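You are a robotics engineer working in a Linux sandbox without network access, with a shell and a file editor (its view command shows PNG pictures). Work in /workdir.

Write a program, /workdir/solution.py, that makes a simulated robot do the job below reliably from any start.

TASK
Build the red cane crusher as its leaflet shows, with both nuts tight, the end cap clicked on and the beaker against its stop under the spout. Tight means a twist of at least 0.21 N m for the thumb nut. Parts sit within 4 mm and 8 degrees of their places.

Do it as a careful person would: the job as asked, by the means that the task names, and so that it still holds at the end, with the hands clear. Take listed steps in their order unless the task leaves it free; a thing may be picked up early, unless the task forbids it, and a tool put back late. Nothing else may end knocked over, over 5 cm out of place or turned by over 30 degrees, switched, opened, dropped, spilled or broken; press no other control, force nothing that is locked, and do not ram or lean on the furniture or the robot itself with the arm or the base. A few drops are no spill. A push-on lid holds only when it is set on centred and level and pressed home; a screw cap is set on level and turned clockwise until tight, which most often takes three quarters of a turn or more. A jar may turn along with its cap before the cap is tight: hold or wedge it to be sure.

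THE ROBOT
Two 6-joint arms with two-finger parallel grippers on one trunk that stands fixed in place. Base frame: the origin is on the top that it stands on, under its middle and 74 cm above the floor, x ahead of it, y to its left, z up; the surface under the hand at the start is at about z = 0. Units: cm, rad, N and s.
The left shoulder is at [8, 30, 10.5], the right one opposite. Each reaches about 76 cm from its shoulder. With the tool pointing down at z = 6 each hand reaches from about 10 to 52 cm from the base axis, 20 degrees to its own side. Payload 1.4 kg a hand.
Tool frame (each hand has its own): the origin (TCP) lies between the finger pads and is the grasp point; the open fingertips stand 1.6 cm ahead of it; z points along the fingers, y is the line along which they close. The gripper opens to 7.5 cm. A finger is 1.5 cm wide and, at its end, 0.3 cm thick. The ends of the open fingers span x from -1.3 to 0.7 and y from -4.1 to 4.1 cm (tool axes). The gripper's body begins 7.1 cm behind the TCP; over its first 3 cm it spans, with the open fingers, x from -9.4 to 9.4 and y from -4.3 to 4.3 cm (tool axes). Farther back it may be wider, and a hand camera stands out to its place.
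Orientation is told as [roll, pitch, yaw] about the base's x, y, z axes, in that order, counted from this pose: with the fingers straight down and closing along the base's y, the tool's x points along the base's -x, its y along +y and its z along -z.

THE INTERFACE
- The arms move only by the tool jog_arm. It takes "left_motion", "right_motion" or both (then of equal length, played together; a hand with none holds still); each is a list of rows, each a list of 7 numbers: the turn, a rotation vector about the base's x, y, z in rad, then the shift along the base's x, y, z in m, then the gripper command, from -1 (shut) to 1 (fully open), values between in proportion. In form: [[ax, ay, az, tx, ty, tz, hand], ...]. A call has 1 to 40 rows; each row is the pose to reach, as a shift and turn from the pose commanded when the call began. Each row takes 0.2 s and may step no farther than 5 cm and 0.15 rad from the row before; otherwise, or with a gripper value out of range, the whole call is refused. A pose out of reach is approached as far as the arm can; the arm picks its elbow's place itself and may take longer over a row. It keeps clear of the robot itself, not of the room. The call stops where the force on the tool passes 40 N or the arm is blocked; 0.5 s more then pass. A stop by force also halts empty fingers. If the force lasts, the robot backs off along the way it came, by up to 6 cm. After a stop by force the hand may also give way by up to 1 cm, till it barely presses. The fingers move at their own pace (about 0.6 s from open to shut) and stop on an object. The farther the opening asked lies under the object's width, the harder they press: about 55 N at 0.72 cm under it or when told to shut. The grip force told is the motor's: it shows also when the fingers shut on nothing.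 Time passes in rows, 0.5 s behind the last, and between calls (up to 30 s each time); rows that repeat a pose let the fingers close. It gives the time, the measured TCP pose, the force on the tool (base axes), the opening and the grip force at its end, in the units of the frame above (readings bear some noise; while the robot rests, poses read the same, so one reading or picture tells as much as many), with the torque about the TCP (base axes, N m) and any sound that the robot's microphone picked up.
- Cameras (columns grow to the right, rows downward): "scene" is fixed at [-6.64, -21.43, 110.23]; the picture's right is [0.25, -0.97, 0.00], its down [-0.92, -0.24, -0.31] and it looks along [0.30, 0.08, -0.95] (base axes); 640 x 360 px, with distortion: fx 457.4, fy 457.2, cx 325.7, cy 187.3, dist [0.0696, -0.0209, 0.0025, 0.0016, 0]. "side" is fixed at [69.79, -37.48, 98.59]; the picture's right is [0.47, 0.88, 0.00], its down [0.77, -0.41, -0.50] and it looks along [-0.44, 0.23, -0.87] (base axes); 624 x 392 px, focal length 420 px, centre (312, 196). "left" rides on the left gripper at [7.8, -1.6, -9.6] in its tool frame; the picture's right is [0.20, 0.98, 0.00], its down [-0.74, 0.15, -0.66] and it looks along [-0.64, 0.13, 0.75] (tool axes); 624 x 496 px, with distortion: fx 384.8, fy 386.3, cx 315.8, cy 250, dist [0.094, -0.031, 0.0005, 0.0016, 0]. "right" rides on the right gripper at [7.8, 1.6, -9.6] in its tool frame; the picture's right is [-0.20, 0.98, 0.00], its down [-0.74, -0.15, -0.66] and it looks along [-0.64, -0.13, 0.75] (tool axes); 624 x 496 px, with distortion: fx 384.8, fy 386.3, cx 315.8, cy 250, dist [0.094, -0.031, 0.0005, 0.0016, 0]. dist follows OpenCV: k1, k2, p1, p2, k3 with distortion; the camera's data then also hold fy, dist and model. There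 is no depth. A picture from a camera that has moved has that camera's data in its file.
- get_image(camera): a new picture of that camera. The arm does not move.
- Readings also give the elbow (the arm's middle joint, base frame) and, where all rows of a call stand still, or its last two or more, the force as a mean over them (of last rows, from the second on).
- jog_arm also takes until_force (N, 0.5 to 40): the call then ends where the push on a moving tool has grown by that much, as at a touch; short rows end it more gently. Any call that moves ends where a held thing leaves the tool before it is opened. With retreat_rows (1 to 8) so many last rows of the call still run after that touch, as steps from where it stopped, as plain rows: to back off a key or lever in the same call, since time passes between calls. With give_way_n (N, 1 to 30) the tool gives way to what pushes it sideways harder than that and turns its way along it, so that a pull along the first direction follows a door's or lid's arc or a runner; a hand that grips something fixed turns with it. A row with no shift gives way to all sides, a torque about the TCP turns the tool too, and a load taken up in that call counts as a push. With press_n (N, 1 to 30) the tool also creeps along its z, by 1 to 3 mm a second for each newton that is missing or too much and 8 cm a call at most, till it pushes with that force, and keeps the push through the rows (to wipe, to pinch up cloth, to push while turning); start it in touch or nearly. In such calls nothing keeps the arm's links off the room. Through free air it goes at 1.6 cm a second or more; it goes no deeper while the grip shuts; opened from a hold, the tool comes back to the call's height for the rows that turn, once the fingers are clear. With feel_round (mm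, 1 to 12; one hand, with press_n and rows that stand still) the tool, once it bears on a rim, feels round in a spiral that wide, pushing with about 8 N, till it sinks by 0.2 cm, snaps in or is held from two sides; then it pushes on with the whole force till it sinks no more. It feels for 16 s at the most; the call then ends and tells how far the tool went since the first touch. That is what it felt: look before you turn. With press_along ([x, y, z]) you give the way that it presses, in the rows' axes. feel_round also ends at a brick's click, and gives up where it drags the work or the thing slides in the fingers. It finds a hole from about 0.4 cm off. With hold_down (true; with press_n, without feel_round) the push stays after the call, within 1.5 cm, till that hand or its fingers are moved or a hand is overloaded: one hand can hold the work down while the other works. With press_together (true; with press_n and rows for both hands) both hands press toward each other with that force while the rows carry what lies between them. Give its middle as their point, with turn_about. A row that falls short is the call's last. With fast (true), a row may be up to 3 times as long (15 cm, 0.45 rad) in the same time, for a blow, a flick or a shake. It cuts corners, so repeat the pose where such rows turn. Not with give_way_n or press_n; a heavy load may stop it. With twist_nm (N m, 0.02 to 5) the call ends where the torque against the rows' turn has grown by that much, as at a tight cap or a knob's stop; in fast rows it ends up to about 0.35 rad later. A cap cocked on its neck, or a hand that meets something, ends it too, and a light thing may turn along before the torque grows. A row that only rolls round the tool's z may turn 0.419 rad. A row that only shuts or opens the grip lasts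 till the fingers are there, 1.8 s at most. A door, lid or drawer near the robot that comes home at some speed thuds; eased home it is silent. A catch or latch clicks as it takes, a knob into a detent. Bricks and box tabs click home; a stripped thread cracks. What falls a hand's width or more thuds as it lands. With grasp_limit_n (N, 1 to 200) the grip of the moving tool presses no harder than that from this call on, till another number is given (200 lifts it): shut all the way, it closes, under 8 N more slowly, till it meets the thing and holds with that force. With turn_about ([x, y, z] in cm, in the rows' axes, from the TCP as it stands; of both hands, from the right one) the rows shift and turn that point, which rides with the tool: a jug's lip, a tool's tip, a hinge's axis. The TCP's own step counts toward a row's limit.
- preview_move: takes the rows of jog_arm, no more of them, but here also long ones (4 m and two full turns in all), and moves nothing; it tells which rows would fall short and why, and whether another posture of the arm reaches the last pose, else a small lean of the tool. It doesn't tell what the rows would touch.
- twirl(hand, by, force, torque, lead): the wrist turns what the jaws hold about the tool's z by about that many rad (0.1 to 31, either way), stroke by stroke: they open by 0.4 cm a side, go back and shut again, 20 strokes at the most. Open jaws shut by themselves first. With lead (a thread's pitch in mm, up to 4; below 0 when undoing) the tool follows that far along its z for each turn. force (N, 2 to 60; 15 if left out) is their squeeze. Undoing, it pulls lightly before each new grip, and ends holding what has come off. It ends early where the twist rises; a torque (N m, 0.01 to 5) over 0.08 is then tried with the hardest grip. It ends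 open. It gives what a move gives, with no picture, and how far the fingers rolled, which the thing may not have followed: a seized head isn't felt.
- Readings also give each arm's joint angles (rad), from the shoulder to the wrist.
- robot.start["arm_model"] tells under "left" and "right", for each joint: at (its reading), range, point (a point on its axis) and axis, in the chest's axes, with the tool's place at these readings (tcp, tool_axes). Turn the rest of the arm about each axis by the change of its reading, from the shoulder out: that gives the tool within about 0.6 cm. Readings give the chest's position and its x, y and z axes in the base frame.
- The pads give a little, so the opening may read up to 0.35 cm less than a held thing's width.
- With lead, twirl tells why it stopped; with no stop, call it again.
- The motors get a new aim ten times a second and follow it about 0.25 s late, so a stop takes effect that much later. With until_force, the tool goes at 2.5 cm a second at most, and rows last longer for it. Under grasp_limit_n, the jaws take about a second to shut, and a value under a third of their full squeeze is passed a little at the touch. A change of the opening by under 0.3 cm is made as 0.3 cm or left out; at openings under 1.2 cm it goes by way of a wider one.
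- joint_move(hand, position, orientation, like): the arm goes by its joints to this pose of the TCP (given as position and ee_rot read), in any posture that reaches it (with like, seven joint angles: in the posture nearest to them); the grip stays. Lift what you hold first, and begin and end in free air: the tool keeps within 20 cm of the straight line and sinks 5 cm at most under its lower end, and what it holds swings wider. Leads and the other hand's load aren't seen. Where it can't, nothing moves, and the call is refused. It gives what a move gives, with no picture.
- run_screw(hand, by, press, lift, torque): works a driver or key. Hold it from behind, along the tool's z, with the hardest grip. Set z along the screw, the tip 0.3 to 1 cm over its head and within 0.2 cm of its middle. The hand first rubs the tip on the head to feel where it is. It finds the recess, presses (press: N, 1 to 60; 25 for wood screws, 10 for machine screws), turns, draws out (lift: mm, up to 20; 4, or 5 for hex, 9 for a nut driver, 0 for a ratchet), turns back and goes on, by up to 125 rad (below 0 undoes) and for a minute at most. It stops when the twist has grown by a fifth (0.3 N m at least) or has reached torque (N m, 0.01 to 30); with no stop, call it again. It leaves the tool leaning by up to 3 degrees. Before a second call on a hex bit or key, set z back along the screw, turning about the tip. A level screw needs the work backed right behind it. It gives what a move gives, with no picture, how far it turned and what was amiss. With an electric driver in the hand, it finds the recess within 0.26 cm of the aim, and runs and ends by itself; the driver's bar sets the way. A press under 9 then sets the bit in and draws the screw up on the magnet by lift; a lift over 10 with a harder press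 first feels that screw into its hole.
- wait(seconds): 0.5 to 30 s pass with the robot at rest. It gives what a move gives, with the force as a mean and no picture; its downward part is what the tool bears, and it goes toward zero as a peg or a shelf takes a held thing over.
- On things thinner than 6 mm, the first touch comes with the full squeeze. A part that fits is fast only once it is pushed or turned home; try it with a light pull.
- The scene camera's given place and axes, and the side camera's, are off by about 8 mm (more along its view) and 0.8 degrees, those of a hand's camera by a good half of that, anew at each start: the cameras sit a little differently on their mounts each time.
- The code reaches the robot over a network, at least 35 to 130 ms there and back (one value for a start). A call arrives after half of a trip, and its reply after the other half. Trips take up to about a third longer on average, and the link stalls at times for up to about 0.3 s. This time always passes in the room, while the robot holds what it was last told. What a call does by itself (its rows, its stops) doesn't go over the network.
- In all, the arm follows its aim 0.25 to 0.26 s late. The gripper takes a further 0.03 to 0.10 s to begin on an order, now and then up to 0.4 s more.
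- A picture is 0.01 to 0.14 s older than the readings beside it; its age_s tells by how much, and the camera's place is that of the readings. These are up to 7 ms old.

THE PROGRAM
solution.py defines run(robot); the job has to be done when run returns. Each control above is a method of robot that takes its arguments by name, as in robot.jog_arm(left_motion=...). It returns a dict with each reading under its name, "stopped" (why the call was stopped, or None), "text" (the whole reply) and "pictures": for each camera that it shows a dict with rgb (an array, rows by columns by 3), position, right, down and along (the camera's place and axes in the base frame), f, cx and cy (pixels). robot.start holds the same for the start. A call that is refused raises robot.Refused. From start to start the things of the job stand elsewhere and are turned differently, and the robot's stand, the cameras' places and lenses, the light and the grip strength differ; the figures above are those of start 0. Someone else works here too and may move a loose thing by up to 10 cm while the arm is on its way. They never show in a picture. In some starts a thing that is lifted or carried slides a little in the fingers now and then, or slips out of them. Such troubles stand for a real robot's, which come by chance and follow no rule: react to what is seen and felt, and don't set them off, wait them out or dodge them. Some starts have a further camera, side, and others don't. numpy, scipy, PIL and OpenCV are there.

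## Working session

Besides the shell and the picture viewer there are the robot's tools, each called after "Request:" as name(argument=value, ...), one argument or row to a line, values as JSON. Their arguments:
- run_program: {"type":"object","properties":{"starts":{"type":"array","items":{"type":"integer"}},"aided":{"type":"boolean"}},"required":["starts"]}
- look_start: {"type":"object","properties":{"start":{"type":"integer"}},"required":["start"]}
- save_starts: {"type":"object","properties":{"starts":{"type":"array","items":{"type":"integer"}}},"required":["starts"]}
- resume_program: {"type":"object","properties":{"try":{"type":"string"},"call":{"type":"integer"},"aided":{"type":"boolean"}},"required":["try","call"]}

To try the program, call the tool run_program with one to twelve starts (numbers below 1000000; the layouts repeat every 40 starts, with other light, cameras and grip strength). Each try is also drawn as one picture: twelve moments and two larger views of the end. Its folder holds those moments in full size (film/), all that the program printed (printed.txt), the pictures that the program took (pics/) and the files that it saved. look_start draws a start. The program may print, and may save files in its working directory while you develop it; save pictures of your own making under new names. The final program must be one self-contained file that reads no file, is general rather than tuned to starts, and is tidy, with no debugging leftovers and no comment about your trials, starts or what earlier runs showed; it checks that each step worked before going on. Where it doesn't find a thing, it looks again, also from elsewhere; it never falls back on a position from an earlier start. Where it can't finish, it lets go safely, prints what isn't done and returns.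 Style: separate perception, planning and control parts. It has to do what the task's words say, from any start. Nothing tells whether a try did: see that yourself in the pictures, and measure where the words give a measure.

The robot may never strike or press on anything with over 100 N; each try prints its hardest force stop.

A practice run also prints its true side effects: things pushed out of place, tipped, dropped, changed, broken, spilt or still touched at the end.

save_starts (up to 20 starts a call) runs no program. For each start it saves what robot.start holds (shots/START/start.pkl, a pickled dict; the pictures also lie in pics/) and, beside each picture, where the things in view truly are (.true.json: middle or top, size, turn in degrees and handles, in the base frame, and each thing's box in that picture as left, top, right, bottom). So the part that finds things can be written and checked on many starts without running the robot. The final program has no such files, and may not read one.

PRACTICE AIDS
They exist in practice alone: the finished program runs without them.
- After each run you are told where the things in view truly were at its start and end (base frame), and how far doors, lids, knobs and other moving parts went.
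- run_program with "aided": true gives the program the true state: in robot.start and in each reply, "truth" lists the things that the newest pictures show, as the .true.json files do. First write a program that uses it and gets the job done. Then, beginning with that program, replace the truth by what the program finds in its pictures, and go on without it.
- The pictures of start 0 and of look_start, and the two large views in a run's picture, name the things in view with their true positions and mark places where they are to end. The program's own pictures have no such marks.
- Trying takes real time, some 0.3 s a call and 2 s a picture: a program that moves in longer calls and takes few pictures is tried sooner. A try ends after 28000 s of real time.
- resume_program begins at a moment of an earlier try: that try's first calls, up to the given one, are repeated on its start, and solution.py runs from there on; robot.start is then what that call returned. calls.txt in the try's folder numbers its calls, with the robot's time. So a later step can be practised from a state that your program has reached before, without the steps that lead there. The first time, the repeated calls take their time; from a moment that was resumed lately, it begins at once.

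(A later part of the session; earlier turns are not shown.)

```bash
cd /workdir; cat src/h_plan.py src/j_hands.py
```

```text
LEANS = np.arange(-180, 180, 7.5) * DEG
SLOPE = 0.04
LEG_EFFORT = 3.0
MOST_STRAIN = 0.07
GRAZE = 0.3


@functools.cache
def holds_for(kind, grip):
    """The tool's poses in a part's frame for a grip, by lean and by turn about its axis, and which of them keep the
    rest of the hand off the part."""
    down = np.c_[np.sin(LEANS), 0 * LEANS, np.cos(LEANS)]
    contact = np.tile([np.interp(grip.depth, (0, 1), (-0.3, 0.15)), 0, grip.depth], (len(LEANS), 1))
    if grip.past:
        ahead = down * np.sign(down[:, 2:]) * (np.abs(down[:, 2:]) > 0.2)
        farthest = (([[0.75, 0, FINGER_TIP], [-0.35, 0, FINGER_TIP]] - contact[0]) @ ahead.T).max(0)
        contact += ahead * (farthest - np.where(down[:, 2] > 0, *grip.past))[:, None]
    leaning = pose(axes=rot_about(Y, -LEANS) @ TOOL_DOWN) @ pose(-contact)
    holds = pose(grip.point) @ spin(np.arange(grip.turns) * 2 * np.pi / grip.turns) @ leaning[:, None]
    balls = np.r_[hand_balls("left", grip.width + 0.1), hand_balls("right", grip.width + 0.1)]
    points = carry(holds if kind.fold == 1 else holds[:, :1], balls[:, :3])
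    gaps = np.min([solid.distance(points) for solid in kind.shape.rough], 0) - balls[:, 3]
    return holds, np.broadcast_to((gaps > np.where(balls[:, 2] < -6.6, 0.2, 0.0)).all(-1), holds.shape[:2])


@functools.cache
def passing_efforts(kind):
    """The effort of passing a flat part from each hold of either hand to each hold of the other."""
    balls = hand_balls("left", 0.0)
    balls = np.r_[balls[np.unique(np.round(balls[:, [0, 2]] / 2.2), axis=0, return_index=True)[1]], balls[:3]]
    holds, possible = (np.concatenate([holds_for(kind, grip)[k].reshape(-1, *shape) for grip in kind.grips])
                       for k, shape in enumerate([(4, 4), ()]))
    own = np.repeat([grip.effort / 2 + 1.5 * kind.mass * abs(grip.point[0]) for grip in kind.grips], 2 * len(LEANS))
    places, gaps = carry(holds[possible], balls[:, :3])[..., ::2], np.zeros((len(holds), len(holds)))
    for row, mine in zip(np.flatnonzero(possible), places):
        apart = cdist(places.reshape(-1, 2), mine).reshape(len(places), len(balls), -1)
        gaps[row, possible] = (apart - balls[:, 3] - balls[:, 3:]).min((1, 2))
    efforts = np.where(gaps > 3.8, LEG_EFFORT + own + own[:, None] + 1.5 * ramp(-gaps, -6, -3.8), np.inf)
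    return np.block([[efforts + np.inf, efforts], [efforts, efforts + np.inf]])


def levelled(kind, at):
    """A round part's pose, turned about its axis so that its y is level."""
    return at if kind.fold == 1 else at @ spin(np.arctan2(at[2, 1], at[2, 0]))


def posture_efforts(space, tools, shifts):
    """How awkward it is to take tool poses, each at all the shifts; infinite where it cannot be done."""
    q = np.array([space.arm.joints_for(shifted(tools, shift)) for shift in shifts])
    room = space.arm.room(q).min(0)
    gaps = np.where(room > 0.018, 1.5, -9.0)
    for postures in q:
        free = gaps > -GRAZE
        gaps[free] = np.minimum(gaps[free], space.clearance(postures[free], 1.5, SLOPE))
    stretch = norm((tools[:, :3, 3] - space.arm.foot()[:3, 3])[:, :2]) / 60
    blind = ramp(tools[:, 2, :3] @ space.arm.mount()[:3, 2], -0.45, 0.0)
    tight = 0.7 * np.exp(-gaps / 0.4) - 30 * np.minimum(gaps, 0)
    failed = sum(4 * np.exp(-(travel_between(q[-1], bad) / 0.4) ** 2) for bad in space.arm.failed_in)
    efforts = 0.08 / np.maximum(room, 0.01) + 0.6 * (1 + tools[:, 2, 2]) + 0.5 * stretch ** 2 + 1.5 * blind
    return np.where(gaps > -GRAZE, efforts + tight + failed, np.inf)


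def way_in(scene, seat):
    """The shifts from a seat at which its part is let go, is half way, and waits before the first gate."""
    out = scene.base.frame.at[:3, :3] @ seat.out
    return np.outer((seat.drop, (seat.drop + seat.gates[0]) / 2, seat.gates[0] + 0.8), out)


def way_off(scene, part):
    """The shift that frees a part from where it lies, be that under something or in the way into a seat."""
    base, at = scene.base.frame.at, part.frame.world()
    for seat in SEATS:
        along, across = seat.offset(inverse(base) @ at)
        if seat.kind is part.kind and across < 0.7 and -0.5 < along < seat.gates[0]:
            return base[:3, :3] @ seat.out * (seat.gates[0] + 0.8 - along)
    shifts = np.r_[[0 * Z, 2.5 * Z], 2.5 * heading(np.arange(12) * np.pi / 6) + 1.2 * Z]
    middles = carry(at, part.kind.balls[:, :3]) + shifts[:, None]
    gaps = np.min([solid.distance(middles) - part.kind.balls[:, 3] for solid in scene.walls()], (0, 2))
    return shifts[1 if gaps[1] > min(gaps[0] - 0.1, 0.3) else 1 + gaps[1:].argmax()]


@dataclass
class Leg:
    """One move of a part by one hand: into its seat, to the other hand for the leg `then`, or onto the table, where
    `rest` holds the poses in which it is let go and in which it then lies."""
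    part: Part
    hand: str
    grip: Grip
    hold: np.ndarray
    rest: tuple = None
    effort: float = 0.0
    then: "Leg" = None


class Handling:
    """Plans how a part gets to its seat: by which hand and grip, and where it is set down and gripped anew."""

    def __init__(self, arms, scene, part):
        self.scene, self.part, self.kind = scene, part, part.kind
        self.solids, self.start = scene.solids([part]), levelled(part.kind, part.frame.world())
        self.spaces = {(hand, grip): Space(arms[hand], hand_balls(hand, min(grip.width + 0.7, FULL_OPENING)), self.solids)
                       for hand in HANDS for grip in self.kind.grips}

    def strains(self, at):
        """For each hand and grip, the torque (N m) with which the part's weight turns it in each hold."""
        levers = {grip: np.cross(carry(at, self.kind.centre) - carry(at, grip.point), Z) for grip in self.kind.grips}
        return {(hand, grip): 0.098 * self.kind.mass * np.abs((at @ holds_for(self.kind, grip)[0])[..., :3, 1] @ levers[grip])
                for hand, grip in self.spaces}

    def efforts(self, at, shifts):
        """For each hand and grip, the effort of each hold on the part in a pose, and when shifted from there."""
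        found, strains = {}, self.strains(at)
        for (hand, grip), space in self.spaces.items():
            holds, possible = holds_for(self.kind, grip)
            tools = at @ holds
            ends = carry(tools, [[9, 0, -10.7], [-9.4, 0, -7]])[..., 2]
            possible = possible & (ends.min(-1) > 1) & (tools[..., 2, 2] < 0.2) & (np.abs(tools[..., 2, 1]) < 0.5)
            found[hand, grip] = np.where(possible, grip.effort / 2 + 15 * strains[hand, grip], np.inf)
            found[hand, grip][possible] += posture_efforts(space, tools[possible], shifts)
        return found

    def _merged(self, efforts):
        """Efforts in one row; a round part's holds that differ only by their turn count as one."""
        return np.concatenate([each.ravel() if self.kind.fold == 1 else each.min(1) for each in efforts.values()])

    def _with_leeway(self, efforts):
        """Efforts that allow for a part which comes to lie a little differently in the fingers."""
        if self.kind.fold != 1:
            turned = ndimage.maximum_filter1d(efforts, 3, 1, mode="wrap")
            efforts = turned if self.kind is GEAR else (efforts + np.minimum(turned, efforts + 6)) / 2
        leant = ndimage.maximum_filter1d(efforts, 3, 0, mode="wrap")
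        return (2 * efforts + np.minimum(leant, efforts + 3)) / 3

    def first_leg(self, seat):
        taking = self.efforts(self.start, (0 * Z, way_off(self.scene, self.part)))
        direct = self.efforts(self.scene.base.frame.at @ pose(seat.place), way_in(self.scene, seat))
        direct = self._merged({key: self._with_leeway(each) for key, each in direct.items()})
        take = self._merged(taking)
        if np.isinf(take).all() or np.isinf(direct).all():
            raise Trouble(f"no hand can take the {self.kind.name} " + ("there" if np.isinf(direct).all() else "up"))
        onward = direct + np.where(self._merged(self.strains(self.start)) > MOST_STRAIN, np.inf, 0)
        if self.kind is PLATE:
            return self._passes(taking, onward)
        rests, via = [None], np.zeros(len(onward), int)
        if (take + onward).min() > take.min() + direct.min() + LEG_EFFORT + 1.5:
            rests, puts, takes = zip((None, onward + np.inf, onward + np.inf), *self._rests())
            puts, takes, later = np.array(puts), np.array(takes), direct
            for _ in range(3):
                by_rest = puts + (takes + later).min(1, keepdims=True) + LEG_EFFORT
                later = np.minimum(later, by_rest.min(0))
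            via = np.where(by_rest.min(0) < onward, by_rest.argmin(0), 0)
            onward = np.minimum(onward, by_rest.min(0))
        best = int(np.argmin(take + onward))
        if np.isinf(take[best] + onward[best]):
            raise Trouble(f"no way to bring the {self.kind.name} to its seat")
        log("plan", self.kind.name, round(take[best], 1), round(onward[best], 1))
        return self._leg(taking, best, rests[via[best]], take[best] + onward[best])

    def _passes(self, taking, direct):
        """The first of the legs by which the part best goes from hand to hand till it is held as its seat asks."""
        passing, later = passing_efforts(self.kind), [direct]
        for _ in range(3):
            later.append(np.minimum(direct, (passing + later[-1]).min(1)))
        efforts = self._merged(taking) + later.pop()
        if np.isinf(efforts).all():
            raise Trouble(f"no way to bring the {self.kind.name} to its seat")
        index = efforts.argmin()
        first = last = self._leg(taking, index, None, efforts.min())
        while later and (passing[index] + later[-1]).min() < direct[index]:
            index = (passing[index] + later.pop()).argmin()
            last.then = self._leg(taking, index, None, 0.0)
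            last = last.then
        return first

    def _leg(self, taking, best, rest, effort):
        """The leg that begins with the hold at an index of the merged efforts."""
        for (hand, grip), efforts in taking.items():
            if best < (efforts.size if self.kind.fold == 1 else len(efforts)):
                index = np.unravel_index(best, efforts.shape) if self.kind.fold == 1 else (best, efforts[best].argmin())
                hold = inverse(self.part.frame.world()) @ self.start @ holds_for(self.kind, grip)[0][index]
                return Leg(self.part, hand, grip, hold, rest, effort)
            best -= efforts.size if self.kind.fold == 1 else len(efforts)

    def turning_leg(self, poses):
        """The leg in whose hold the part is best taken through poses."""
        each = [self.efforts(at, [0 * Z]) for at in poses]
        taking = {key: sum(efforts[key] for efforts in each) for key in self.spaces}
        if np.isinf(self._merged(taking)).all():
            raise Trouble(f"no hand can turn the {self.kind.name}")
        return self._leg(taking, self._merged(taking).argmin(), None, 0.0)

    def _rests(self):
        """The part's rests on the table, each with the efforts to let it go there and to take it up again."""
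        for let_go, lying in rests_for(self.scene, self.part):
            falls = not np.allclose(let_go, lying)
            put = self._merged(self.efforts(let_go, [0.1 * Z]))
            take = self._merged(self.efforts(lying, [0.1 * Z])) if falls else put
            take = np.where(self._merged(self.strains(lying)) > MOST_STRAIN, np.inf, take)
            yield (let_go, lying), put + 0.3 + 0.5 * falls + 0.3 * (lying[2, 2] < 0.99), take + 0.3


def plan_leg(arms, scene, seat):
    """The first leg of the easiest way to fill a seat."""
    legs, trouble = [], Trouble(f"no {seat.kind.name} is to be found")
    for part in sorted(scene.loose(seat.kind), key=lambda each: norm(each.middle() - scene.base.middle()) - 99 * each.frame.at[2, 2]):
        if not any(leg.effort < 4.5 for leg in legs):
            try:
                legs.append(Handling(arms, scene, part).first_leg(seat))
            except Trouble as latest:
                trouble = latest
    if not legs:
        raise trouble
    return min(legs, key=lambda leg: leg.effort)


def rests_for(scene, part):
    """Poses in which a part may be let go on the table, each with the pose in which it then lies."""
    kind, tall = part.kind, standing(scene.solids([part]) + TRUNK)
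    axis = X if kind.fold == 1 else Y
    for spot in free_spots(scene, tall, 8 if kind.fold == 1 else 5):
        for tilts, angle in itertools.product(kind.puts, np.arange(8) * np.pi / 4):
            if tilts[0] or not angle or kind.fold == 1:
                turns = [rot_about(Z, angle) @ rot_about(axis, tilt * DEG) for tilt in tilts]
                rest = [kind.resting(turn, spot, spot[2] + 0.05) for turn in turns]
                corners = spot + 1.08 * (carry(rest[0], kind.corners) - spot)
                inside = carry(rest[0], kind.balls[:, :3])
                if (min((solid.distance(inside) - kind.balls[:, 3]).min() for solid in tall) > 1.4
                        and (kind.fold != 1 or np.abs(scene.ground(corners) - spot[2]).max() < 0.3)):
                    yield rest


def standing(solids):
    """The solids that stand out above the boards."""
    return [solid for solid in solids if solid.at[2, 3] + solid.half @ np.abs(solid.at[2, :3]) > 1.5]


def free_spots(scene, tall, count):
    """Level places on the table with room for a hand round them, well apart from each other."""
    y = scene.base.frame.at[1, 3]
    points = Chart((12, 46), (y - 50, y + 52), 2.0).points(0.0).reshape(-1, 3)
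    room = np.min([solid.distance(points + z * Z) for solid in tall for z in (1.5, 7)], 0)
    near = np.array([norm(points[:, :2] - (6, 30 * side)) for side in (1, -1)])
    merit = np.minimum(room, 11) - 0.25 * np.abs(near - 36).min(0) - 0.1 * np.maximum(near.max(0) - 50, 0)
    spots = []
    for k in np.argsort(-merit):
        if len(spots) < count and room[k] > 3.5 and all(norm(points[k, :2] - spot[:2]) > 11 for spot in spots):
            levels = scene.levels(points[k], 3.2)
            if len(levels) == 1:
                spots.append(np.r_[points[k, :2], levels])
    return spots


def follows(kind, before, after, point):
    """The motion of a part from one pose to another, a round one's turn about its axis left out."""
    if kind.fold == 1:
        return after @ inverse(before)
    start = carry(before, point)
    return shifted(turn_about(start, rot_onto(before[:3, 2], after[:3, 2])), carry(after, point) - start)


def meeting_pose(spaces, holds, rng):
    """A part's pose in free air in which both hands can take their holds on it, and draw back from them."""
    poses = pose(rng.uniform((18, -28, 10), (42, 28, 38), (60000, 3)), Rotation.random(60000, rng).as_matrix())
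    for hand, space in spaces.items():
        poses = poses[space.arm.room(space.arm.joints_for(poses @ holds[hand])) > 0.15]
    efforts, q = np.zeros(len(poses)), {}
    for hand, space in spaces.items():
        q[hand] = space.arm.joints_for(poses @ holds[hand])
        efforts += 2 * ramp(-space.clearance(q[hand]), -4, -1.5)
        efforts += sum(posture_efforts(space, poses @ holds[hand] @ pose(-back * Z), [0 * Z]) for back in (0, 5)) / 2
    left, right = (spaces[hand].arm for hand in HANDS)
    for k in np.argsort(efforts)[:40]:
        beside = right.balls(q["right"][k], hand_balls("right", FULL_OPENING))
        if efforts[k] < 12 and Space(left, hand_balls("left", FULL_OPENING), [], beside).clearance(q["left"][k]) > 0.7:
            log("meeting", len(poses), efforts[k], poses[k][:3, 3], poses[k][:3, 2])
            return poses[k]
    raise Trouble("the hands find no place to meet")


def side_views(space, lens, worker, points, eye, screens, present, rng):
    """The postures from which an arm's camera best sees points, across the line of sight from another eye."""
    middle = points.mean(0)
    q = np.r_[[present], view_postures(space, middle[None], (14, 42), rng, 150)]
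    merits = []
    for posture in q:
        picture = imagined(space, lens, posture, worker)
        near = points + 1.2 * unit(picture.eye() - points)
        seen = picture.shows(near, 50, 0.1)
        seen[seen] = unhidden(near[seen], picture.eye(), screens)
        ray = picture.eye() - middle
        across = norm(np.cross(unit(ray), unit(eye - middle))) * ramp(unit(ray)[2], -0.1, 0.3)
        merits.append(seen.mean() ** 2 * (0.2 + across) / max(norm(ray), 18))
    merits[0] *= 1.4 * (space.clearance(present)[0] > 1.5)
    log("side view", np.max(merits) * 18, int(np.argmax(merits)))
    return [q[k] for k in np.argsort(merits)[:-4:-1] if merits[k] > 0.002]


def longest_stroke(space, at):
    """The tool's poses, in clockwise order, of the longest turn that an arm can give a nut; and its effort."""
    holds, possible = holds_for(NUT, NUT.grips[0])
    turns, best = spin(-np.arange(48) * np.pi / 24), (np.inf, None)
    for hold in holds[possible[:, 0] & (np.abs(LEANS) < 1.1), 0]:
        tools = at @ turns @ hold
        efforts = np.tile(posture_efforts(space, tools, [0 * Z, 0.4 * Z]), 2)
        for count in range(3, 18):
            sums = np.convolve(efforts, np.ones(count), "valid")[:48] / count + 25 / count
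            if sums.min() < best[0]:
                best = sums.min(), tools[(sums.argmin() + np.arange(count)) % 48]
    return best


def best_pose(arm, solids, in_tool, opening, poses, shifts):
    """The one of a held part's poses that the arm takes with the least effort, also when shifted from there."""
    space = Space(arm, hand_balls(arm.hand, min(opening + 0.6, FULL_OPENING)), solids)
    for short in (0.0, 0.15, 0.3):
        efforts = posture_efforts(space, poses @ inverse(in_tool), [shifts[0] + short * unit(shifts[-1]), *shifts[1:]])
        if np.isfinite(efforts).any():
            return poses[efforts.argmin()]
    raise Trouble(f"the {arm.hand} hand cannot bring the part there as it holds it")
PARK = np.array([-1.1, -0.3, 1.25, 1.4, 1.57, 0.0])
FREE = 2.3


class Hands:
    """Moves the hands among the things on the table, and takes and lets go of parts."""

    def __init__(self, robot):
        self.drive, self.rng = Driver(robot), np.random.default_rng(0)
        self.arms, self.scene, self.held = self.drive.arms, Scene(), {}
        self.unseen, self.floor = [block((43, 90), (-100, 100), (0, 27.5))], 19.0
        self.last_seen = None

    def holds(self, hand):
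        """Whether there is something between the fingers."""
        drive = self.drive
        return drive.readings[f"{hand}_grip_force"] > 4 and drive.opening(hand) > drive.asked[hand] + 0.08

    def forget(self, part):
        """Takes a part off the scene, to be sought round where it was."""
        self.scene.parts.remove(part)
        self.last_seen = part.kind, part.middle()

    def in_tool(self, hand):
        """The held part's pose in the tool frame."""
        return self.arms[hand].mount() @ self.held[hand].frame.at

    def riding(self, hand, *openings):
        balls = [hand_balls(hand, opening) for opening in openings or [self.drive.opening(hand)]]
        if hand in self.held:
            own = self.held[hand].kind.balls
            balls.append(np.c_[carry(self.in_tool(hand), own[:, :3]), own[:, 3]])
        return np.concatenate(balls)

    def balls(self, hand, q=None):
        return self.arms[hand].balls(self.drive.joints(hand) if q is None else q, self.riding(hand))

    def space(self, hand, *openings, without=()):
        return Space(self.arms[hand], self.riding(hand, *openings), self.scene.solids(without) + self.unseen,
                     self.balls(OTHER[hand]), self.floor)

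    def park(self, hand):
        if travel_between(self.drive.joints(hand), PARK) > 0.1:
            self.go(hand, PARK, tidy=False)

    def make_room(self, hand, postures):
        """Parks the other arm if it stands near any of the postures."""
        near = Space(self.arms[hand], self.riding(hand), [], self.balls(OTHER[hand]), floor=-99)
        alone = Space(self.arms[hand], self.riding(hand), [], floor=-99)
        if np.any(near.clearance(postures, 3.0) < alone.clearance(postures, 3.0) - 0.01):
            self.park(OTHER[hand])

    def go(self, hand, goal, opening=None, tidy=True):
        """Takes an arm to a posture, clear of everything; the fingers change their opening in free air."""
        drive, start = self.drive, self.drive.joints(hand)
        if tidy:
            self.make_room(hand, start + (goal - start) * np.linspace(0.2, 1, 9)[:, None])
        openings = [drive.opening(hand)] + [opening] * (opening is not None)
        space, wide = self.space(hand), self.space(hand, *openings)
        if wide.line_is_free(start, goal, np.clip(wide.clearance([start, goal]).min() - 0.05, 0.8, FREE)):
            drive.follow(hand, [start, goal], opening=opening)
            return
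        out = space.way_out(start, 1.0, self.rng)
        out += wide.way_out(out[-1], FREE, self.rng)[1:]
        into = wide.way_out(goal, FREE, self.rng)[::-1]
        try:
            between = wide.path(out[-1], into[0], self.rng)
        except Trouble:
            if not tidy:
                raise
            self.park(OTHER[hand])
            between = self.space(hand, *openings).path(out[-1], into[0], self.rng)
        drive.follow(hand, out, 7.0)
        drive.follow(hand, between, 14.0 if drive.load[hand] > 0.1 else 20.0, opening)
        drive.follow(hand, into, 7.0)

    def withdraw(self, hand, gap=1.5):
        self.drive.follow(hand, self.space(hand).way_out(self.drive.joints(hand), gap, self.rng), 7.0)

    def approach(self, hand, part, grip, grasp):
        """The opening, and the step back from a grasp, with which the fingers best get round a part."""
        arm, best = self.arms[hand], (-np.inf,)
        up = unit(Z - grasp[:3, 1] * grasp[2, 1])
        backs = [rot_about(grasp[:3, 1], turn) @ unit(share * up - (1 - share) * grasp[:3, 2]) * length
                 for share, turn in ((0, 0), (0.5, 0), (1, 0), (0, 0.5), (0, -0.5)) for length in (5.0, 3.5, 2.5)]
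        steps = np.array([0, 0.15, 0.3, 0.5, 0.75, 1])[:, None, None] * backs
        q = arm.joints_for(shifted(grasp, steps)).reshape(-1, 6)
        for more in (2.0, 1.3, 0.8, 0.5):
            opening = min(grip.width + more, FULL_OPENING)
            space = Space(arm, hand_balls(hand, opening), self.scene.solids())
            gaps = space.clearance(q, 1.5, SLOPE).reshape(6, -1)
            merits = 3 * np.minimum(gaps.min(0), 0.6) + np.minimum(gaps, 0.9).mean(0) + gaps[-1] + 0.1 * norm(backs)
            merits += 0.1 * more - 0.01 * np.arange(len(backs))
            if merits.max() > best[0]:
                best = merits.max(), gaps[:, merits.argmax()].min(), opening, backs[merits.argmax()]
        if best[1] < -GRAZE - 0.1:
            raise Trouble(f"no room for the fingers round the {part.kind.name}")
        return best[2:]

    def close_on(self, hand, part, grip):
        """Shuts the fingers on a part, which from then on rides with the hand's camera."""
        drive, kind = self.drive, part.kind
        drive.fingers(hand, grip.width - (0.45 if kind is BEAKER else 1.0))
        log("closed", kind.name, round(drive.opening(hand) - grip.width, 2), drive.readings[f"{hand}_grip_force"])
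        if not -0.45 < drive.opening(hand) - grip.width < 0.2:
            drive.fingers(hand, min(max(grip.width, drive.opening(hand)) + 1.0, FULL_OPENING))
            raise Missed(f"the fingers did not get the {kind.name}")
        held = inverse(drive.tool(hand)) @ part.frame.world()
        point, axis = carry(held, grip.point), held[:3, 2]
        held = shifted(turn_about(point, rot_onto(axis, unit(axis * [1, 0, 1]))) @ held, -point[1] * Y)
        mount = self.arms[hand].mount()
        turn = np.kron(np.eye(2), mount[:3, :3])
        cov = doubt(np.array([0.7, 2, 0.7]) * DEG, (0.12, 0.05, 0.12))
        cov[:3, :3] += np.outer(axis, axis) * (4 * DEG) ** 2 * (kind.fold > 0)
        part.frame = Frame(inverse(mount) @ held, turn.T @ cov @ turn, Frame(drive.tool(hand) @ mount, None))
        self.scene.parts.remove(part)
        self.held[hand] = part

    def let_go(self, hand, more=0.7):
        """Opens the fingers a little; the part stays where it is."""
        part, at = self.held[hand], self.drive.tool(hand) @ self.in_tool(hand)
        self.drive.relax(hand)
        self.drive.fingers(hand, min(self.drive.opening(hand) + 0.1 + more, FULL_OPENING))
        del self.held[hand]
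        part.loosen(at)
        self.scene.parts.append(part)
        return part
```

```bash
cd /workdir; cat src/i_drive.py src/j_scout.py src/g_track.py
```

```text
# ======================================================================================================================
# Control: moving the arms
# ======================================================================================================================

class Driver:
    """Moves the arms, keeps their readings and takes their pictures. Postures are true joints unless called read."""
    STIFFNESS = np.array([250.0, 250.0, 250.0, 10.0, 10.0, 10.0])
    LAG = np.array([0.05, 0.1, 0.1, 0.28, 0.25, 0.3]) * DEG

    def __init__(self, robot):
        self.robot, self.readings = robot, dict(robot.start)
        self.lenses = {hand: robot.start["pictures"][hand] for hand in HANDS}
        self.arms, self.drawn = ({hand: Arm(hand) for hand in HANDS} for _ in range(2))
        self.aim = {hand: self.read(hand) for hand in HANDS}
        self.lead = {hand: np.zeros(6) for hand in HANDS}
        self.push = {hand: np.zeros(3) for hand in HANDS}
        self.asked = dict.fromkeys(HANDS, FULL_OPENING)
        self.load = dict.fromkeys(HANDS, 0.0)
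        self.wish = {hand: self.joints(hand) for hand in HANDS}
        self.sounds = []

    def read(self, hand):
        axes = Rotation.from_euler("xyz", self.readings[f"{hand}_ee_rot"]).as_matrix() @ TOOL_DOWN
        return self.drawn[hand].joints_for(pose(self.readings[f"{hand}_position"], axes))

    def joints(self, hand):
        return self.arms[hand].true_joints(self.read(hand), self.load[hand])

    def give(self, hand, q):
        """By how much the load and the push keep the joints from their aims."""
        arm = self.arms[hand]
        pushing = self.push[hand] @ arm.jacobian(q, arm.tool(q)[..., :3, 3])[..., 3:, :] / 100
        return (arm.torques(q, self.load[hand]) - arm.torques(q) - pushing) / self.STIFFNESS

    def relax(self, hand):
        """Aims the arm where it is, so that it neither bears nor presses on anything."""
        q = self.joints(hand)
        self.load[hand], self.push[hand] = 0.0, np.zeros(3)
        self.play(hand, [q] * 2)

    def tool(self, hand):
        return self.arms[hand].tool(self.joints(hand))

    def opening(self, hand):
        return self.readings[f"{hand}_opening"]

    def balls(self, hand):
        return self.arms[hand].balls(self.joints(hand), hand_balls(hand, self.opening(hand)))

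    def picture(self, hand):
        shot = self.robot.get_image(camera=hand)["pictures"][hand]
        frame = Frame(self.tool(hand) @ self.arms[hand].mount(), doubt(0.2 * DEG, 0.08))
        return Picture(shot, hand, self.read(hand), frame, [self.balls(each) for each in HANDS])

    def play(self, hand, postures, openings=None, **options):
        """Aims at one posture after the other, 0.2 s each. Returns why the arm stopped early, or None."""
        postures = np.array(postures)
        if np.isnan(postures).any():
            raise Trouble(f"the {hand} arm cannot reach there")
        aims = self.arms[hand].read_joints(postures, self.load[hand]) - self.give(hand, postures)
        for aim, step in zip(aims, np.diff(postures, axis=0, prepend=[self.wish[hand]])):
            self.lead[hand] = np.clip(self.lead[hand] + step, -self.LAG, self.LAG)
            aim[:] = np.clip(aim + self.lead[hand], JOINT_LOW - 0.012, JOINT_HIGH + 0.012)
        self.wish[hand] = postures[-1]
        openings = np.broadcast_to(self.asked[hand] if openings is None else openings, len(aims))
        steps = step_between(*(self.drawn[hand].tool(q) for q in (np.r_[[self.aim[hand]], aims[:-1]], aims)))
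        counts = np.ceil(np.maximum(norm(steps[:, :3]) / 0.135, norm(steps[:, 3:]) / 4.5) + 1e-9).astype(int)
        aims = np.concatenate([np.linspace(a, b, count + 1)[1:]
                               for a, b, count in zip([self.aim[hand], *aims], aims, counts)])
        openings = np.repeat(np.clip(openings, 0, FULL_OPENING), counts)
        for first in range(0, len(aims), 40):
            part = slice(first, first + 40)
            rows = step_between(self.drawn[hand].tool(self.aim[hand]), self.drawn[hand].tool(aims[part]))
            rows = np.c_[rows[:, :3], rows[:, 3:] / 100, 2 * openings[part] / FULL_OPENING - 1]
            try:
                reply = self.robot.jog_arm(**{f"{hand}_motion": rows.tolist()}, **options)
            except self.robot.Refused as refusal:
                raise Trouble(f"a move of the {hand} arm was refused ({refusal})") from refusal
            self.readings = {**self.readings, **reply}
            self.sounds += [reply["heard"]] if reply.get("heard") else []
            self.aim[hand], self.asked[hand] = aims[part][-1], openings[part][-1]
            stopped = reply["stopped"] or next((key for key in reply if "as far as" in key or "short" in key), None)
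            if stopped:
                self.aim[hand], self.wish[hand] = self.read(hand), self.joints(hand)
                return stopped
        return None

    def fingers(self, hand, opening):
        self.play(hand, [self.wish[hand]] * 3, opening)

    def follow(self, hand, way, speed=20.0, opening=None):
        """Goes along postures in free air at about `speed` cm a second, slowing down at each of them."""
        if len(way) < 2:
            return
        postures = []
        for a, b in zip(way, way[1:]):
            sweep = np.abs(b - a) @ [35, 30, 28, 20, 15, 10]
            count = int(np.ceil(0.62 * sweep / (0.2 * speed))) + 1
            share = np.linspace(0, 1, count + 1)[1:, None]
            postures += list(a + (b - a) * (0.4 * share + 0.6 * share ** 2 * (3 - 2 * share)))
        stopped = self.play(hand, postures + [way[-1]], opening)
        if stopped:
            raise Trouble(f"the {hand} arm stopped on its way ({stopped})")

    def line(self, hand, goal, start=None, step=0.5):
        """The postures that take the tool straight to a pose."""
        arm = self.arms[hand]
        start = arm.tool(self.wish[hand]) if start is None else start
        whole = step_between(start, goal)
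        count = int(max(norm(whole[3:]), 12 * norm(whole[:3])) / step) + 1
        q = arm.joints_for(nudged(start, whole * np.linspace(0, 1, count + 1)[1:, None]))
        if arm.room(q).min() < -0.01:
            raise Trouble(f"the {hand} arm cannot reach along its line")
        return q

    def reach(self, hand, goal, speed=5.0):
        """Takes the tool straight to a pose nearby."""
        stopped = self.play(hand, self.line(hand, goal, step=0.2 * speed))
        if stopped:
            raise Trouble(f"the {hand} arm stopped on its way ({stopped})")

    def lift(self, hand, height, load):
        self.load[hand] = load
        self.reach(hand, shifted(self.tool(hand), height * Z))


def cells(xs, ys, z=2.0):
    """Points over a part of the table, but for the robot's feet."""
    points = Chart(xs, ys, 3.0).points(z).reshape(-1, 3)
    return points[np.min([norm(points[:, :2] - foot) for foot in ((0, 0), (6, 30), (6, -30))], 0) > 6]


class Scout(Hands):
    """Looks round with the hands' cameras till it knows where everything is."""

    def look(self, hand, *wishes, tries=300):
        """Takes pictures for wishes, each told as points, number of views, distances and earlier pictures."""
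        if hand in self.held:
            return []
        space, lens, pictures = self.space(hand), self.drive.lenses[hand], []
        views = [q for points, count, distances, earlier in wishes
                 for q in plan_views(space, lens, points, count, distances, self.rng, self.scene.screens(), earlier, tries)]
        for q in in_short_order(self.drive.joints(hand), views):
            with contextlib.suppress(Trouble):
                self.go(hand, q, FULL_OPENING)
                pictures.append(self.drive.picture(hand))
        return pictures

    def survey(self):
        """Calibrates the arms and finds the base, the fixtures and the parts."""
        for hand in HANDS:
            across = heading(np.pi / 2 - SIDE[hand] * self.drive.joints(hand)[0])
            self.drive.reach(hand, nudged(self.drive.tool(hand), np.r_[-0.45 * across, -2, 0, 13]), 10.0)
        pictures, scene = [], self.scene
        for turn in range(3):
            try:
                self.sweep(pictures, ("right", "left") if turn % 2 == 0 else ("left", "right"))
                calibration = self.calibrate(pictures)
                break
            except Trouble:
                if turn == 2:
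                    raise
        find_fixtures(scene, pictures)
        self.unseen, spots = [], find_plain_parts(scene, pictures, *self.table())
        level = [part for part in scene.parts if part.kind is not GEAR and abs(part.frame.at[2, 2]) > 0.9999]
        calibration.anchor([scene.base] + level, (3, 3, 2.5, 2, 1.6))
        self.examine(spots, pictures)
        if scene.missing():
            self.search(*self.table(), pictures)

    def sweep(self, pictures, order):
        """Adds pictures from high up, by each hand in turn, of the base, the leaflet and that hand's side."""
        self.park(order[1])
        pictures += self.look(order[0], (cells((18, 42), (-25, 36), 8.0), 4, (36, 55), ()))
        x, y = find_tray(pictures)[:2, 3]
        leaflet = np.array([(50 + z / 2, y + along, z) for along in range(-4, 30, 5) for z in (3, 10, 17, 24)])
        for hand in order:
            count, side = (14, (y - 2, y + 61)) if hand == "left" else (11, (y - 56, y + 12))
            self.park(OTHER[hand])
            pictures += self.look(hand, (cells((x - 7, x + 7), (y - 8, y + 8), 8.0), 4, (24, 48), ()),
                                  (leaflet, 4, (26, 55), ()), (cells((5, 57), side), count, (26, 48), pictures), tries=500)

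    def calibrate(self, pictures):
        calibration = Calibration(self.arms, pictures)
        for picture in pictures:
            postures = {picture.hand: self.arms[picture.hand].true_joints(picture.read), OTHER[picture.hand]: PARK}
            picture.place_robot([self.arms[h].balls(q, hand_balls(h, FULL_OPENING)) for h, q in postures.items()])
        base = Part(BASE, Frame(find_base(pictures), None))
        calibration.anchor([base], (20, 10, 5, 3, 3, 3, 3, 3, 3, 2.5, 2.5, 2))
        self.scene.base, self.scene.wood = base, wood_hues(pictures)
        for picture in pictures:
            picture.frame.cov = None
        return calibration

    def beware(self, spots=None):
        """Keeps the hands over whatever may stand unseen, anywhere or at the given spots."""
        tall = ({*ROLLS} & {*self.scene.missing()} if spots is None
                else any(sign == "thick" and kinds_at(self.scene, sign, spot) for sign, spot in spots))
        self.floor = 15.0 if tall else 8.0

    def close_views(self, spot, pictures, count):
        """Adds to the pictures till so many show a spot from near by; returns those that do."""
        screens, near = self.scene.screens(), self.floor + 8
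        points = spot + np.r_[2.5 * heading(np.arange(5) * 2 * np.pi / 5), [Z]]

        def good():
            return [picture for picture in pictures if norm(picture.eye() - spot) < near + 12
                    and picture.shows(points, 15).mean() > 0.8 and unhidden(points, picture.eye(), screens).mean() > 0.6]

        for hand, enough in zip(sorted(HANDS, key=lambda h: -SIDE[h] * spot[1]), (count, 2)):
            if len(good()) < enough:
                if norm(self.drive.balls(OTHER[hand])[0] - spot).min() < 25:
                    self.park(OTHER[hand])
                pictures += self.look(hand, (points, count - len(good()), (near, near + 10), good()), tries=150)
        return good()

    def inspect(self, spot, kinds, pictures, count=3):
        """Finds out from close views which of the kinds lies at a spot."""
        views = self.close_views(spot, pictures, count)
        views += [picture for picture in best_views(pictures, spot, 2.0, 3, self.scene.screens()) if picture not in views]
        match = identify(self.scene, views, spot, kinds, True)
        if match.fit < 0.85:
            match = max(match, identify(self.scene, views, spot, kinds, False))
        log("inspect", spot, len(pictures), len(views), match.part and match.part.kind.name, match.evidence, match.fit)
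        return match

    def examine(self, spots, pictures, most=20):
        """Inspects spots at which missing parts may lie; the doubtful ones last and twice."""
        scene, tried, doubtful = self.scene, [], []
        for sign, spot in spots:
            self.beware(spots)
            kinds = [kind for kind in kinds_at(scene, sign, spot)
                     if all(norm(spot - at) > 1.6 or kind not in those for at, those in tried)]
            if kinds and len(tried) < most:
                tried.append((spot, kinds))
                match = self.inspect(spot, kinds, pictures)
                if match.fit > 0.6:
                    large = match.part.kind.shape.size > 4
                    if not (accept(scene, match, 0.86, 130 if large else 60) or accept(scene, match, 0.7, 145 + 30 * large)):
                        doubtful.append(match)
        for match in sorted(doubtful, reverse=True):
            if has_room(scene, match.part):
                kinds = [kind for kind in scene.missing() if match.part.kind.signs[0] in kind.signs]
                accept(scene, self.inspect(match.part.middle(), kinds, pictures, 5), 0.68, 60)
        self.floor = 0.0

    def search(self, xs, ys, pictures, on_crusher=False):
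        """Looks over a zone afresh for the missing parts."""
        self.beware()
        points = cells(xs, ys)
        for hand in HANDS:
            mine = points[SIDE[hand] * (points[:, 1] - self.scene.base.frame.at[1, 3] / 2) > -4]
            if len(mine) > len(points) / 4:
                self.park(OTHER[hand])
                pictures += self.look(hand, (mine, min(4 + len(mine) // 40, 12), (25, 42), pictures))
        self.examine(find_plain_parts(self.scene, pictures, xs, ys, on_crusher), pictures)

    def retrieve(self, needed):
        """Seeks a lost part where it was last known and round there; a kind that is needed, all over the table."""
        scene, pictures = self.scene, []
        if self.last_seen:
            (kind, (x, y, _)), self.last_seen = self.last_seen, None
            self.examine([(kind.signs[0], np.r_[x, y, scene.ground(np.r_[x, y, 0]) + 1.2])], pictures)
            if kind in scene.missing():
                self.search((max(x - 15, 0), x + 15), (y - 15, y + 15), pictures, True)
            if kind in scene.missing():
                self.search(*self.table(), pictures, True)
        elif not scene.loose(needed):
            self.search(*self.table(), pictures, True)

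    def view(self, thing, distances, count=2):
        """Fresh pictures of a thing, by the nearer hand if it is free."""
        middle, pictures = thing.middle(), []
        points = middle + 1.15 * (carry(thing.frame.world(), thing.kind.corners[::3]) - middle)
        for hand in sorted(HANDS, key=lambda each: -SIDE[each] * middle[1]):
            if len(pictures) < count and hand not in self.held:
                self.park(OTHER[hand])
                pictures += self.look(hand, (points, count, distances, ()), tries=150)
        return pictures

    def check_base(self):
        """Looks whether the base stands where it did, and finds it if it does not."""
        base, before = self.scene.base, self.scene.base.frame.at
        pictures = self.view(base, (30, 45))
        if pictures and find_crusher(self.scene, pictures)[base][0] < 0.42:
            base.frame.at = before
            find_base_again(self.scene, self.view(base, (38, 52), 5))

    def table(self):
        """The spans of x and y in which parts may lie."""
        return (3, 60), self.scene.base.frame.at[1, 3] + np.array([-58, 62])
# ======================================================================================================================
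# Perception: following the work
# ======================================================================================================================

def find_in_hand(part, picture, mount):
    """Fits a held part's pose to its hand's picture; it may have slid and swung between the pads. Tells how well the
    two then agree."""
    shape, before, pads = part.kind.shape, part.frame.at, inverse(mount)
    part.frame.parent, kept, picture.frame.cov = picture.frame, picture.frame.cov, None

    def settled(start, reaches):
        part.frame.at = start
        for some in (reaches, (2.5, 2, 1.6)):
            outlines = [Outline(picture, shape, part.frame)]
            settle(outlines, {part.frame: start}, some, keep=False)
        return agreement(outlines)[0], part.frame.at

    fit, at = settled(before, (2.5,))
    if fit < 0.75:
        fit, at = max((fit + 0.05, at), settled(before, (6, 3, 3)), key=lambda found: found[0])
    if fit < 0.6:
        steps, camera = np.arange(-1.0, 1.01, 0.1), picture.frame.at
        shifts = lattice(steps, [0], steps) @ (camera @ pads)[:3, :3].T
        swings = [turn_about(carry(pads, 0.7 * Z), rot_about(pads[:3, 1], angle)) for angle in np.arange(-45, 46, 3) * DEG]
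        found = sorted((seek(shape, camera @ swing @ before, [picture], shifts) for swing in swings), key=lambda f: -f[0])
        for _, start in found[:4]:
            other_fit, other = settled(inverse(camera) @ start, (3, 3))
            if other_fit > max(fit + 0.1, 0.5):
                fit, at = other_fit, other
    part.frame.at, picture.frame.cov = at, kept
    log("hold", round(fit, 2), step_between(mount @ before, mount @ at) * [57, 57, 57, 1, 1, 1])
    return fit


def find_crusher(scene, pictures, held=None):
    """Settles the cameras, the crusher with its parts and a held part on pictures. Tells for each part how well it
    agrees with them, and how much of its edges they show; for the base, it tells that of the whole crusher."""
    scene.base.frame.cov = doubt(np.array([0.02, 0.02, 0.3]) * DEG, (0.1, 0.1, 0.01))
    crusher, loose = [scene.base] + [part for part in scene.parts if part.seat], [held] if held else []
    priors = {each.frame: each.frame.at for each in pictures + crusher + loose}
    for picture in pictures:
        picture.frame.cov = doubt(0.5 * DEG, 0.2)

    def outlines_of(thing):
        screens = scene.screens([thing]) + [s for part in loose if part is not thing for s in part.screens()]
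        return [Outline(picture, thing.kind.shape, thing.frame, screens) for picture in pictures]

    whole = [base.take_in(parts) for base, *parts in zip(*map(outlines_of, crusher))]
    settle(whole + sum(map(outlines_of, loose), []), priors, (14, 5), keep=False)
    outlines = {thing: outlines_of(thing) for thing in crusher + loose}
    settle(sum(outlines.values(), []), priors, (5, 3, 3, 2.5, 2, 1.6), keep=False)
    found = {thing: agreement(each) for thing, each in outlines.items()}
    found[scene.base] = agreement(sum((outlines[thing] for thing in crusher), []))
    log("measure", *[f"{p.hand[0]} %.2f/%d" % agreement([outlines[t][k] for t in crusher]) for k, p in enumerate(pictures)], *[f"held {o.picture.hand[0]} %.2f/%d" % agreement([o]) for t in loose for o in outlines[t]], "bias", *[step_between(priors[p.frame], p.frame.at) * [57, 57, 57, 1, 1, 1] for p in pictures])
    snap(sum(outlines.values(), []), (crusher + loose)[-1])
    return found


def find_turn(scene, part, pictures):
    """Finds how far a seated part is turned about its axis."""
    screens = scene.screens([part])

    def evidence(turn):
        frame = Frame(pose(part.seat.place) @ spin(turn), None, scene.base.frame)
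        found = [Outline(picture, part.kind.shape, frame, screens).scores(3) for picture in pictures]
        return sum(scores.max() - 0.25 * weight for scores, weight in found)

    part.frame.at = pose(part.seat.place) @ spin(max(np.arange(-180, 180, 2) * DEG, key=evidence))


def find_in_seat(scene, part, pictures):
    """The pose, in the base's frame, in which pictures show a part in or before its seat; None if they do not."""
    shape, base, screens = part.kind.shape, scene.base.frame, scene.screens([part])
    for other, (fit, weight) in find_crusher(scene, pictures).items():
        if other.kind is CRANK and fit < 0.45 and weight > 30:
            find_turn(scene, other, pictures)
            find_crusher(scene, pictures)
    for picture in pictures:
        picture.frame.cov = doubt(0.05 * DEG, 0.02)
    shifts = np.outer(np.arange(-0.3, 1.8, 0.05), base.at[:3, :3] @ part.seat.out)
    start = seek(shape, part.frame.world(), pictures, shifts, screens)[1]
    weight, fit, frame = refine(shape, start, pictures, screens, doubt(3 * DEG, 0.2), (3, 3, 2.5, 2))
    at = inverse(base.at) @ frame.at
    log("VERIFY", part.kind.name, fit, weight, at[:3, 3] - part.seat.place, at[:2, 2] / DEG, yaw_of(at) / DEG)
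    return at if fit > 0.42 and weight > 20 else None


def sits_well(seat, at):
    """Whether a part in a pose, told in the base's frame, sits in a seat."""
    along, across = seat.offset(at)
    return along < 0.33 and across < 0.33 and at[2, 2] > np.cos(6.5 * DEG)


def find_base_again(scene, pictures):
    """Finds the base, if it was moved, in pictures from high up."""
    starts, level = [scene.base.frame.at], doubt([1e-4, 1e-4, 0.1], [2, 2, 0.01])
    with contextlib.suppress(Trouble):
        starts.append(find_base(pictures))
    found = [refine(BASE.shape, start, pictures, (), level, (20, 20, 10, 5, 3, 3, 3, 2.5, 2))
             for start in starts]
    _, fit, frame = max(found, key=lambda each: each[1])
    log("BASE", [each[1] for each in found], step_between(scene.base.frame.at, frame.at) * [57, 57, 57, 1, 1, 1])
    if fit > 0.35:
        scene.base.frame.at = frame.at
```

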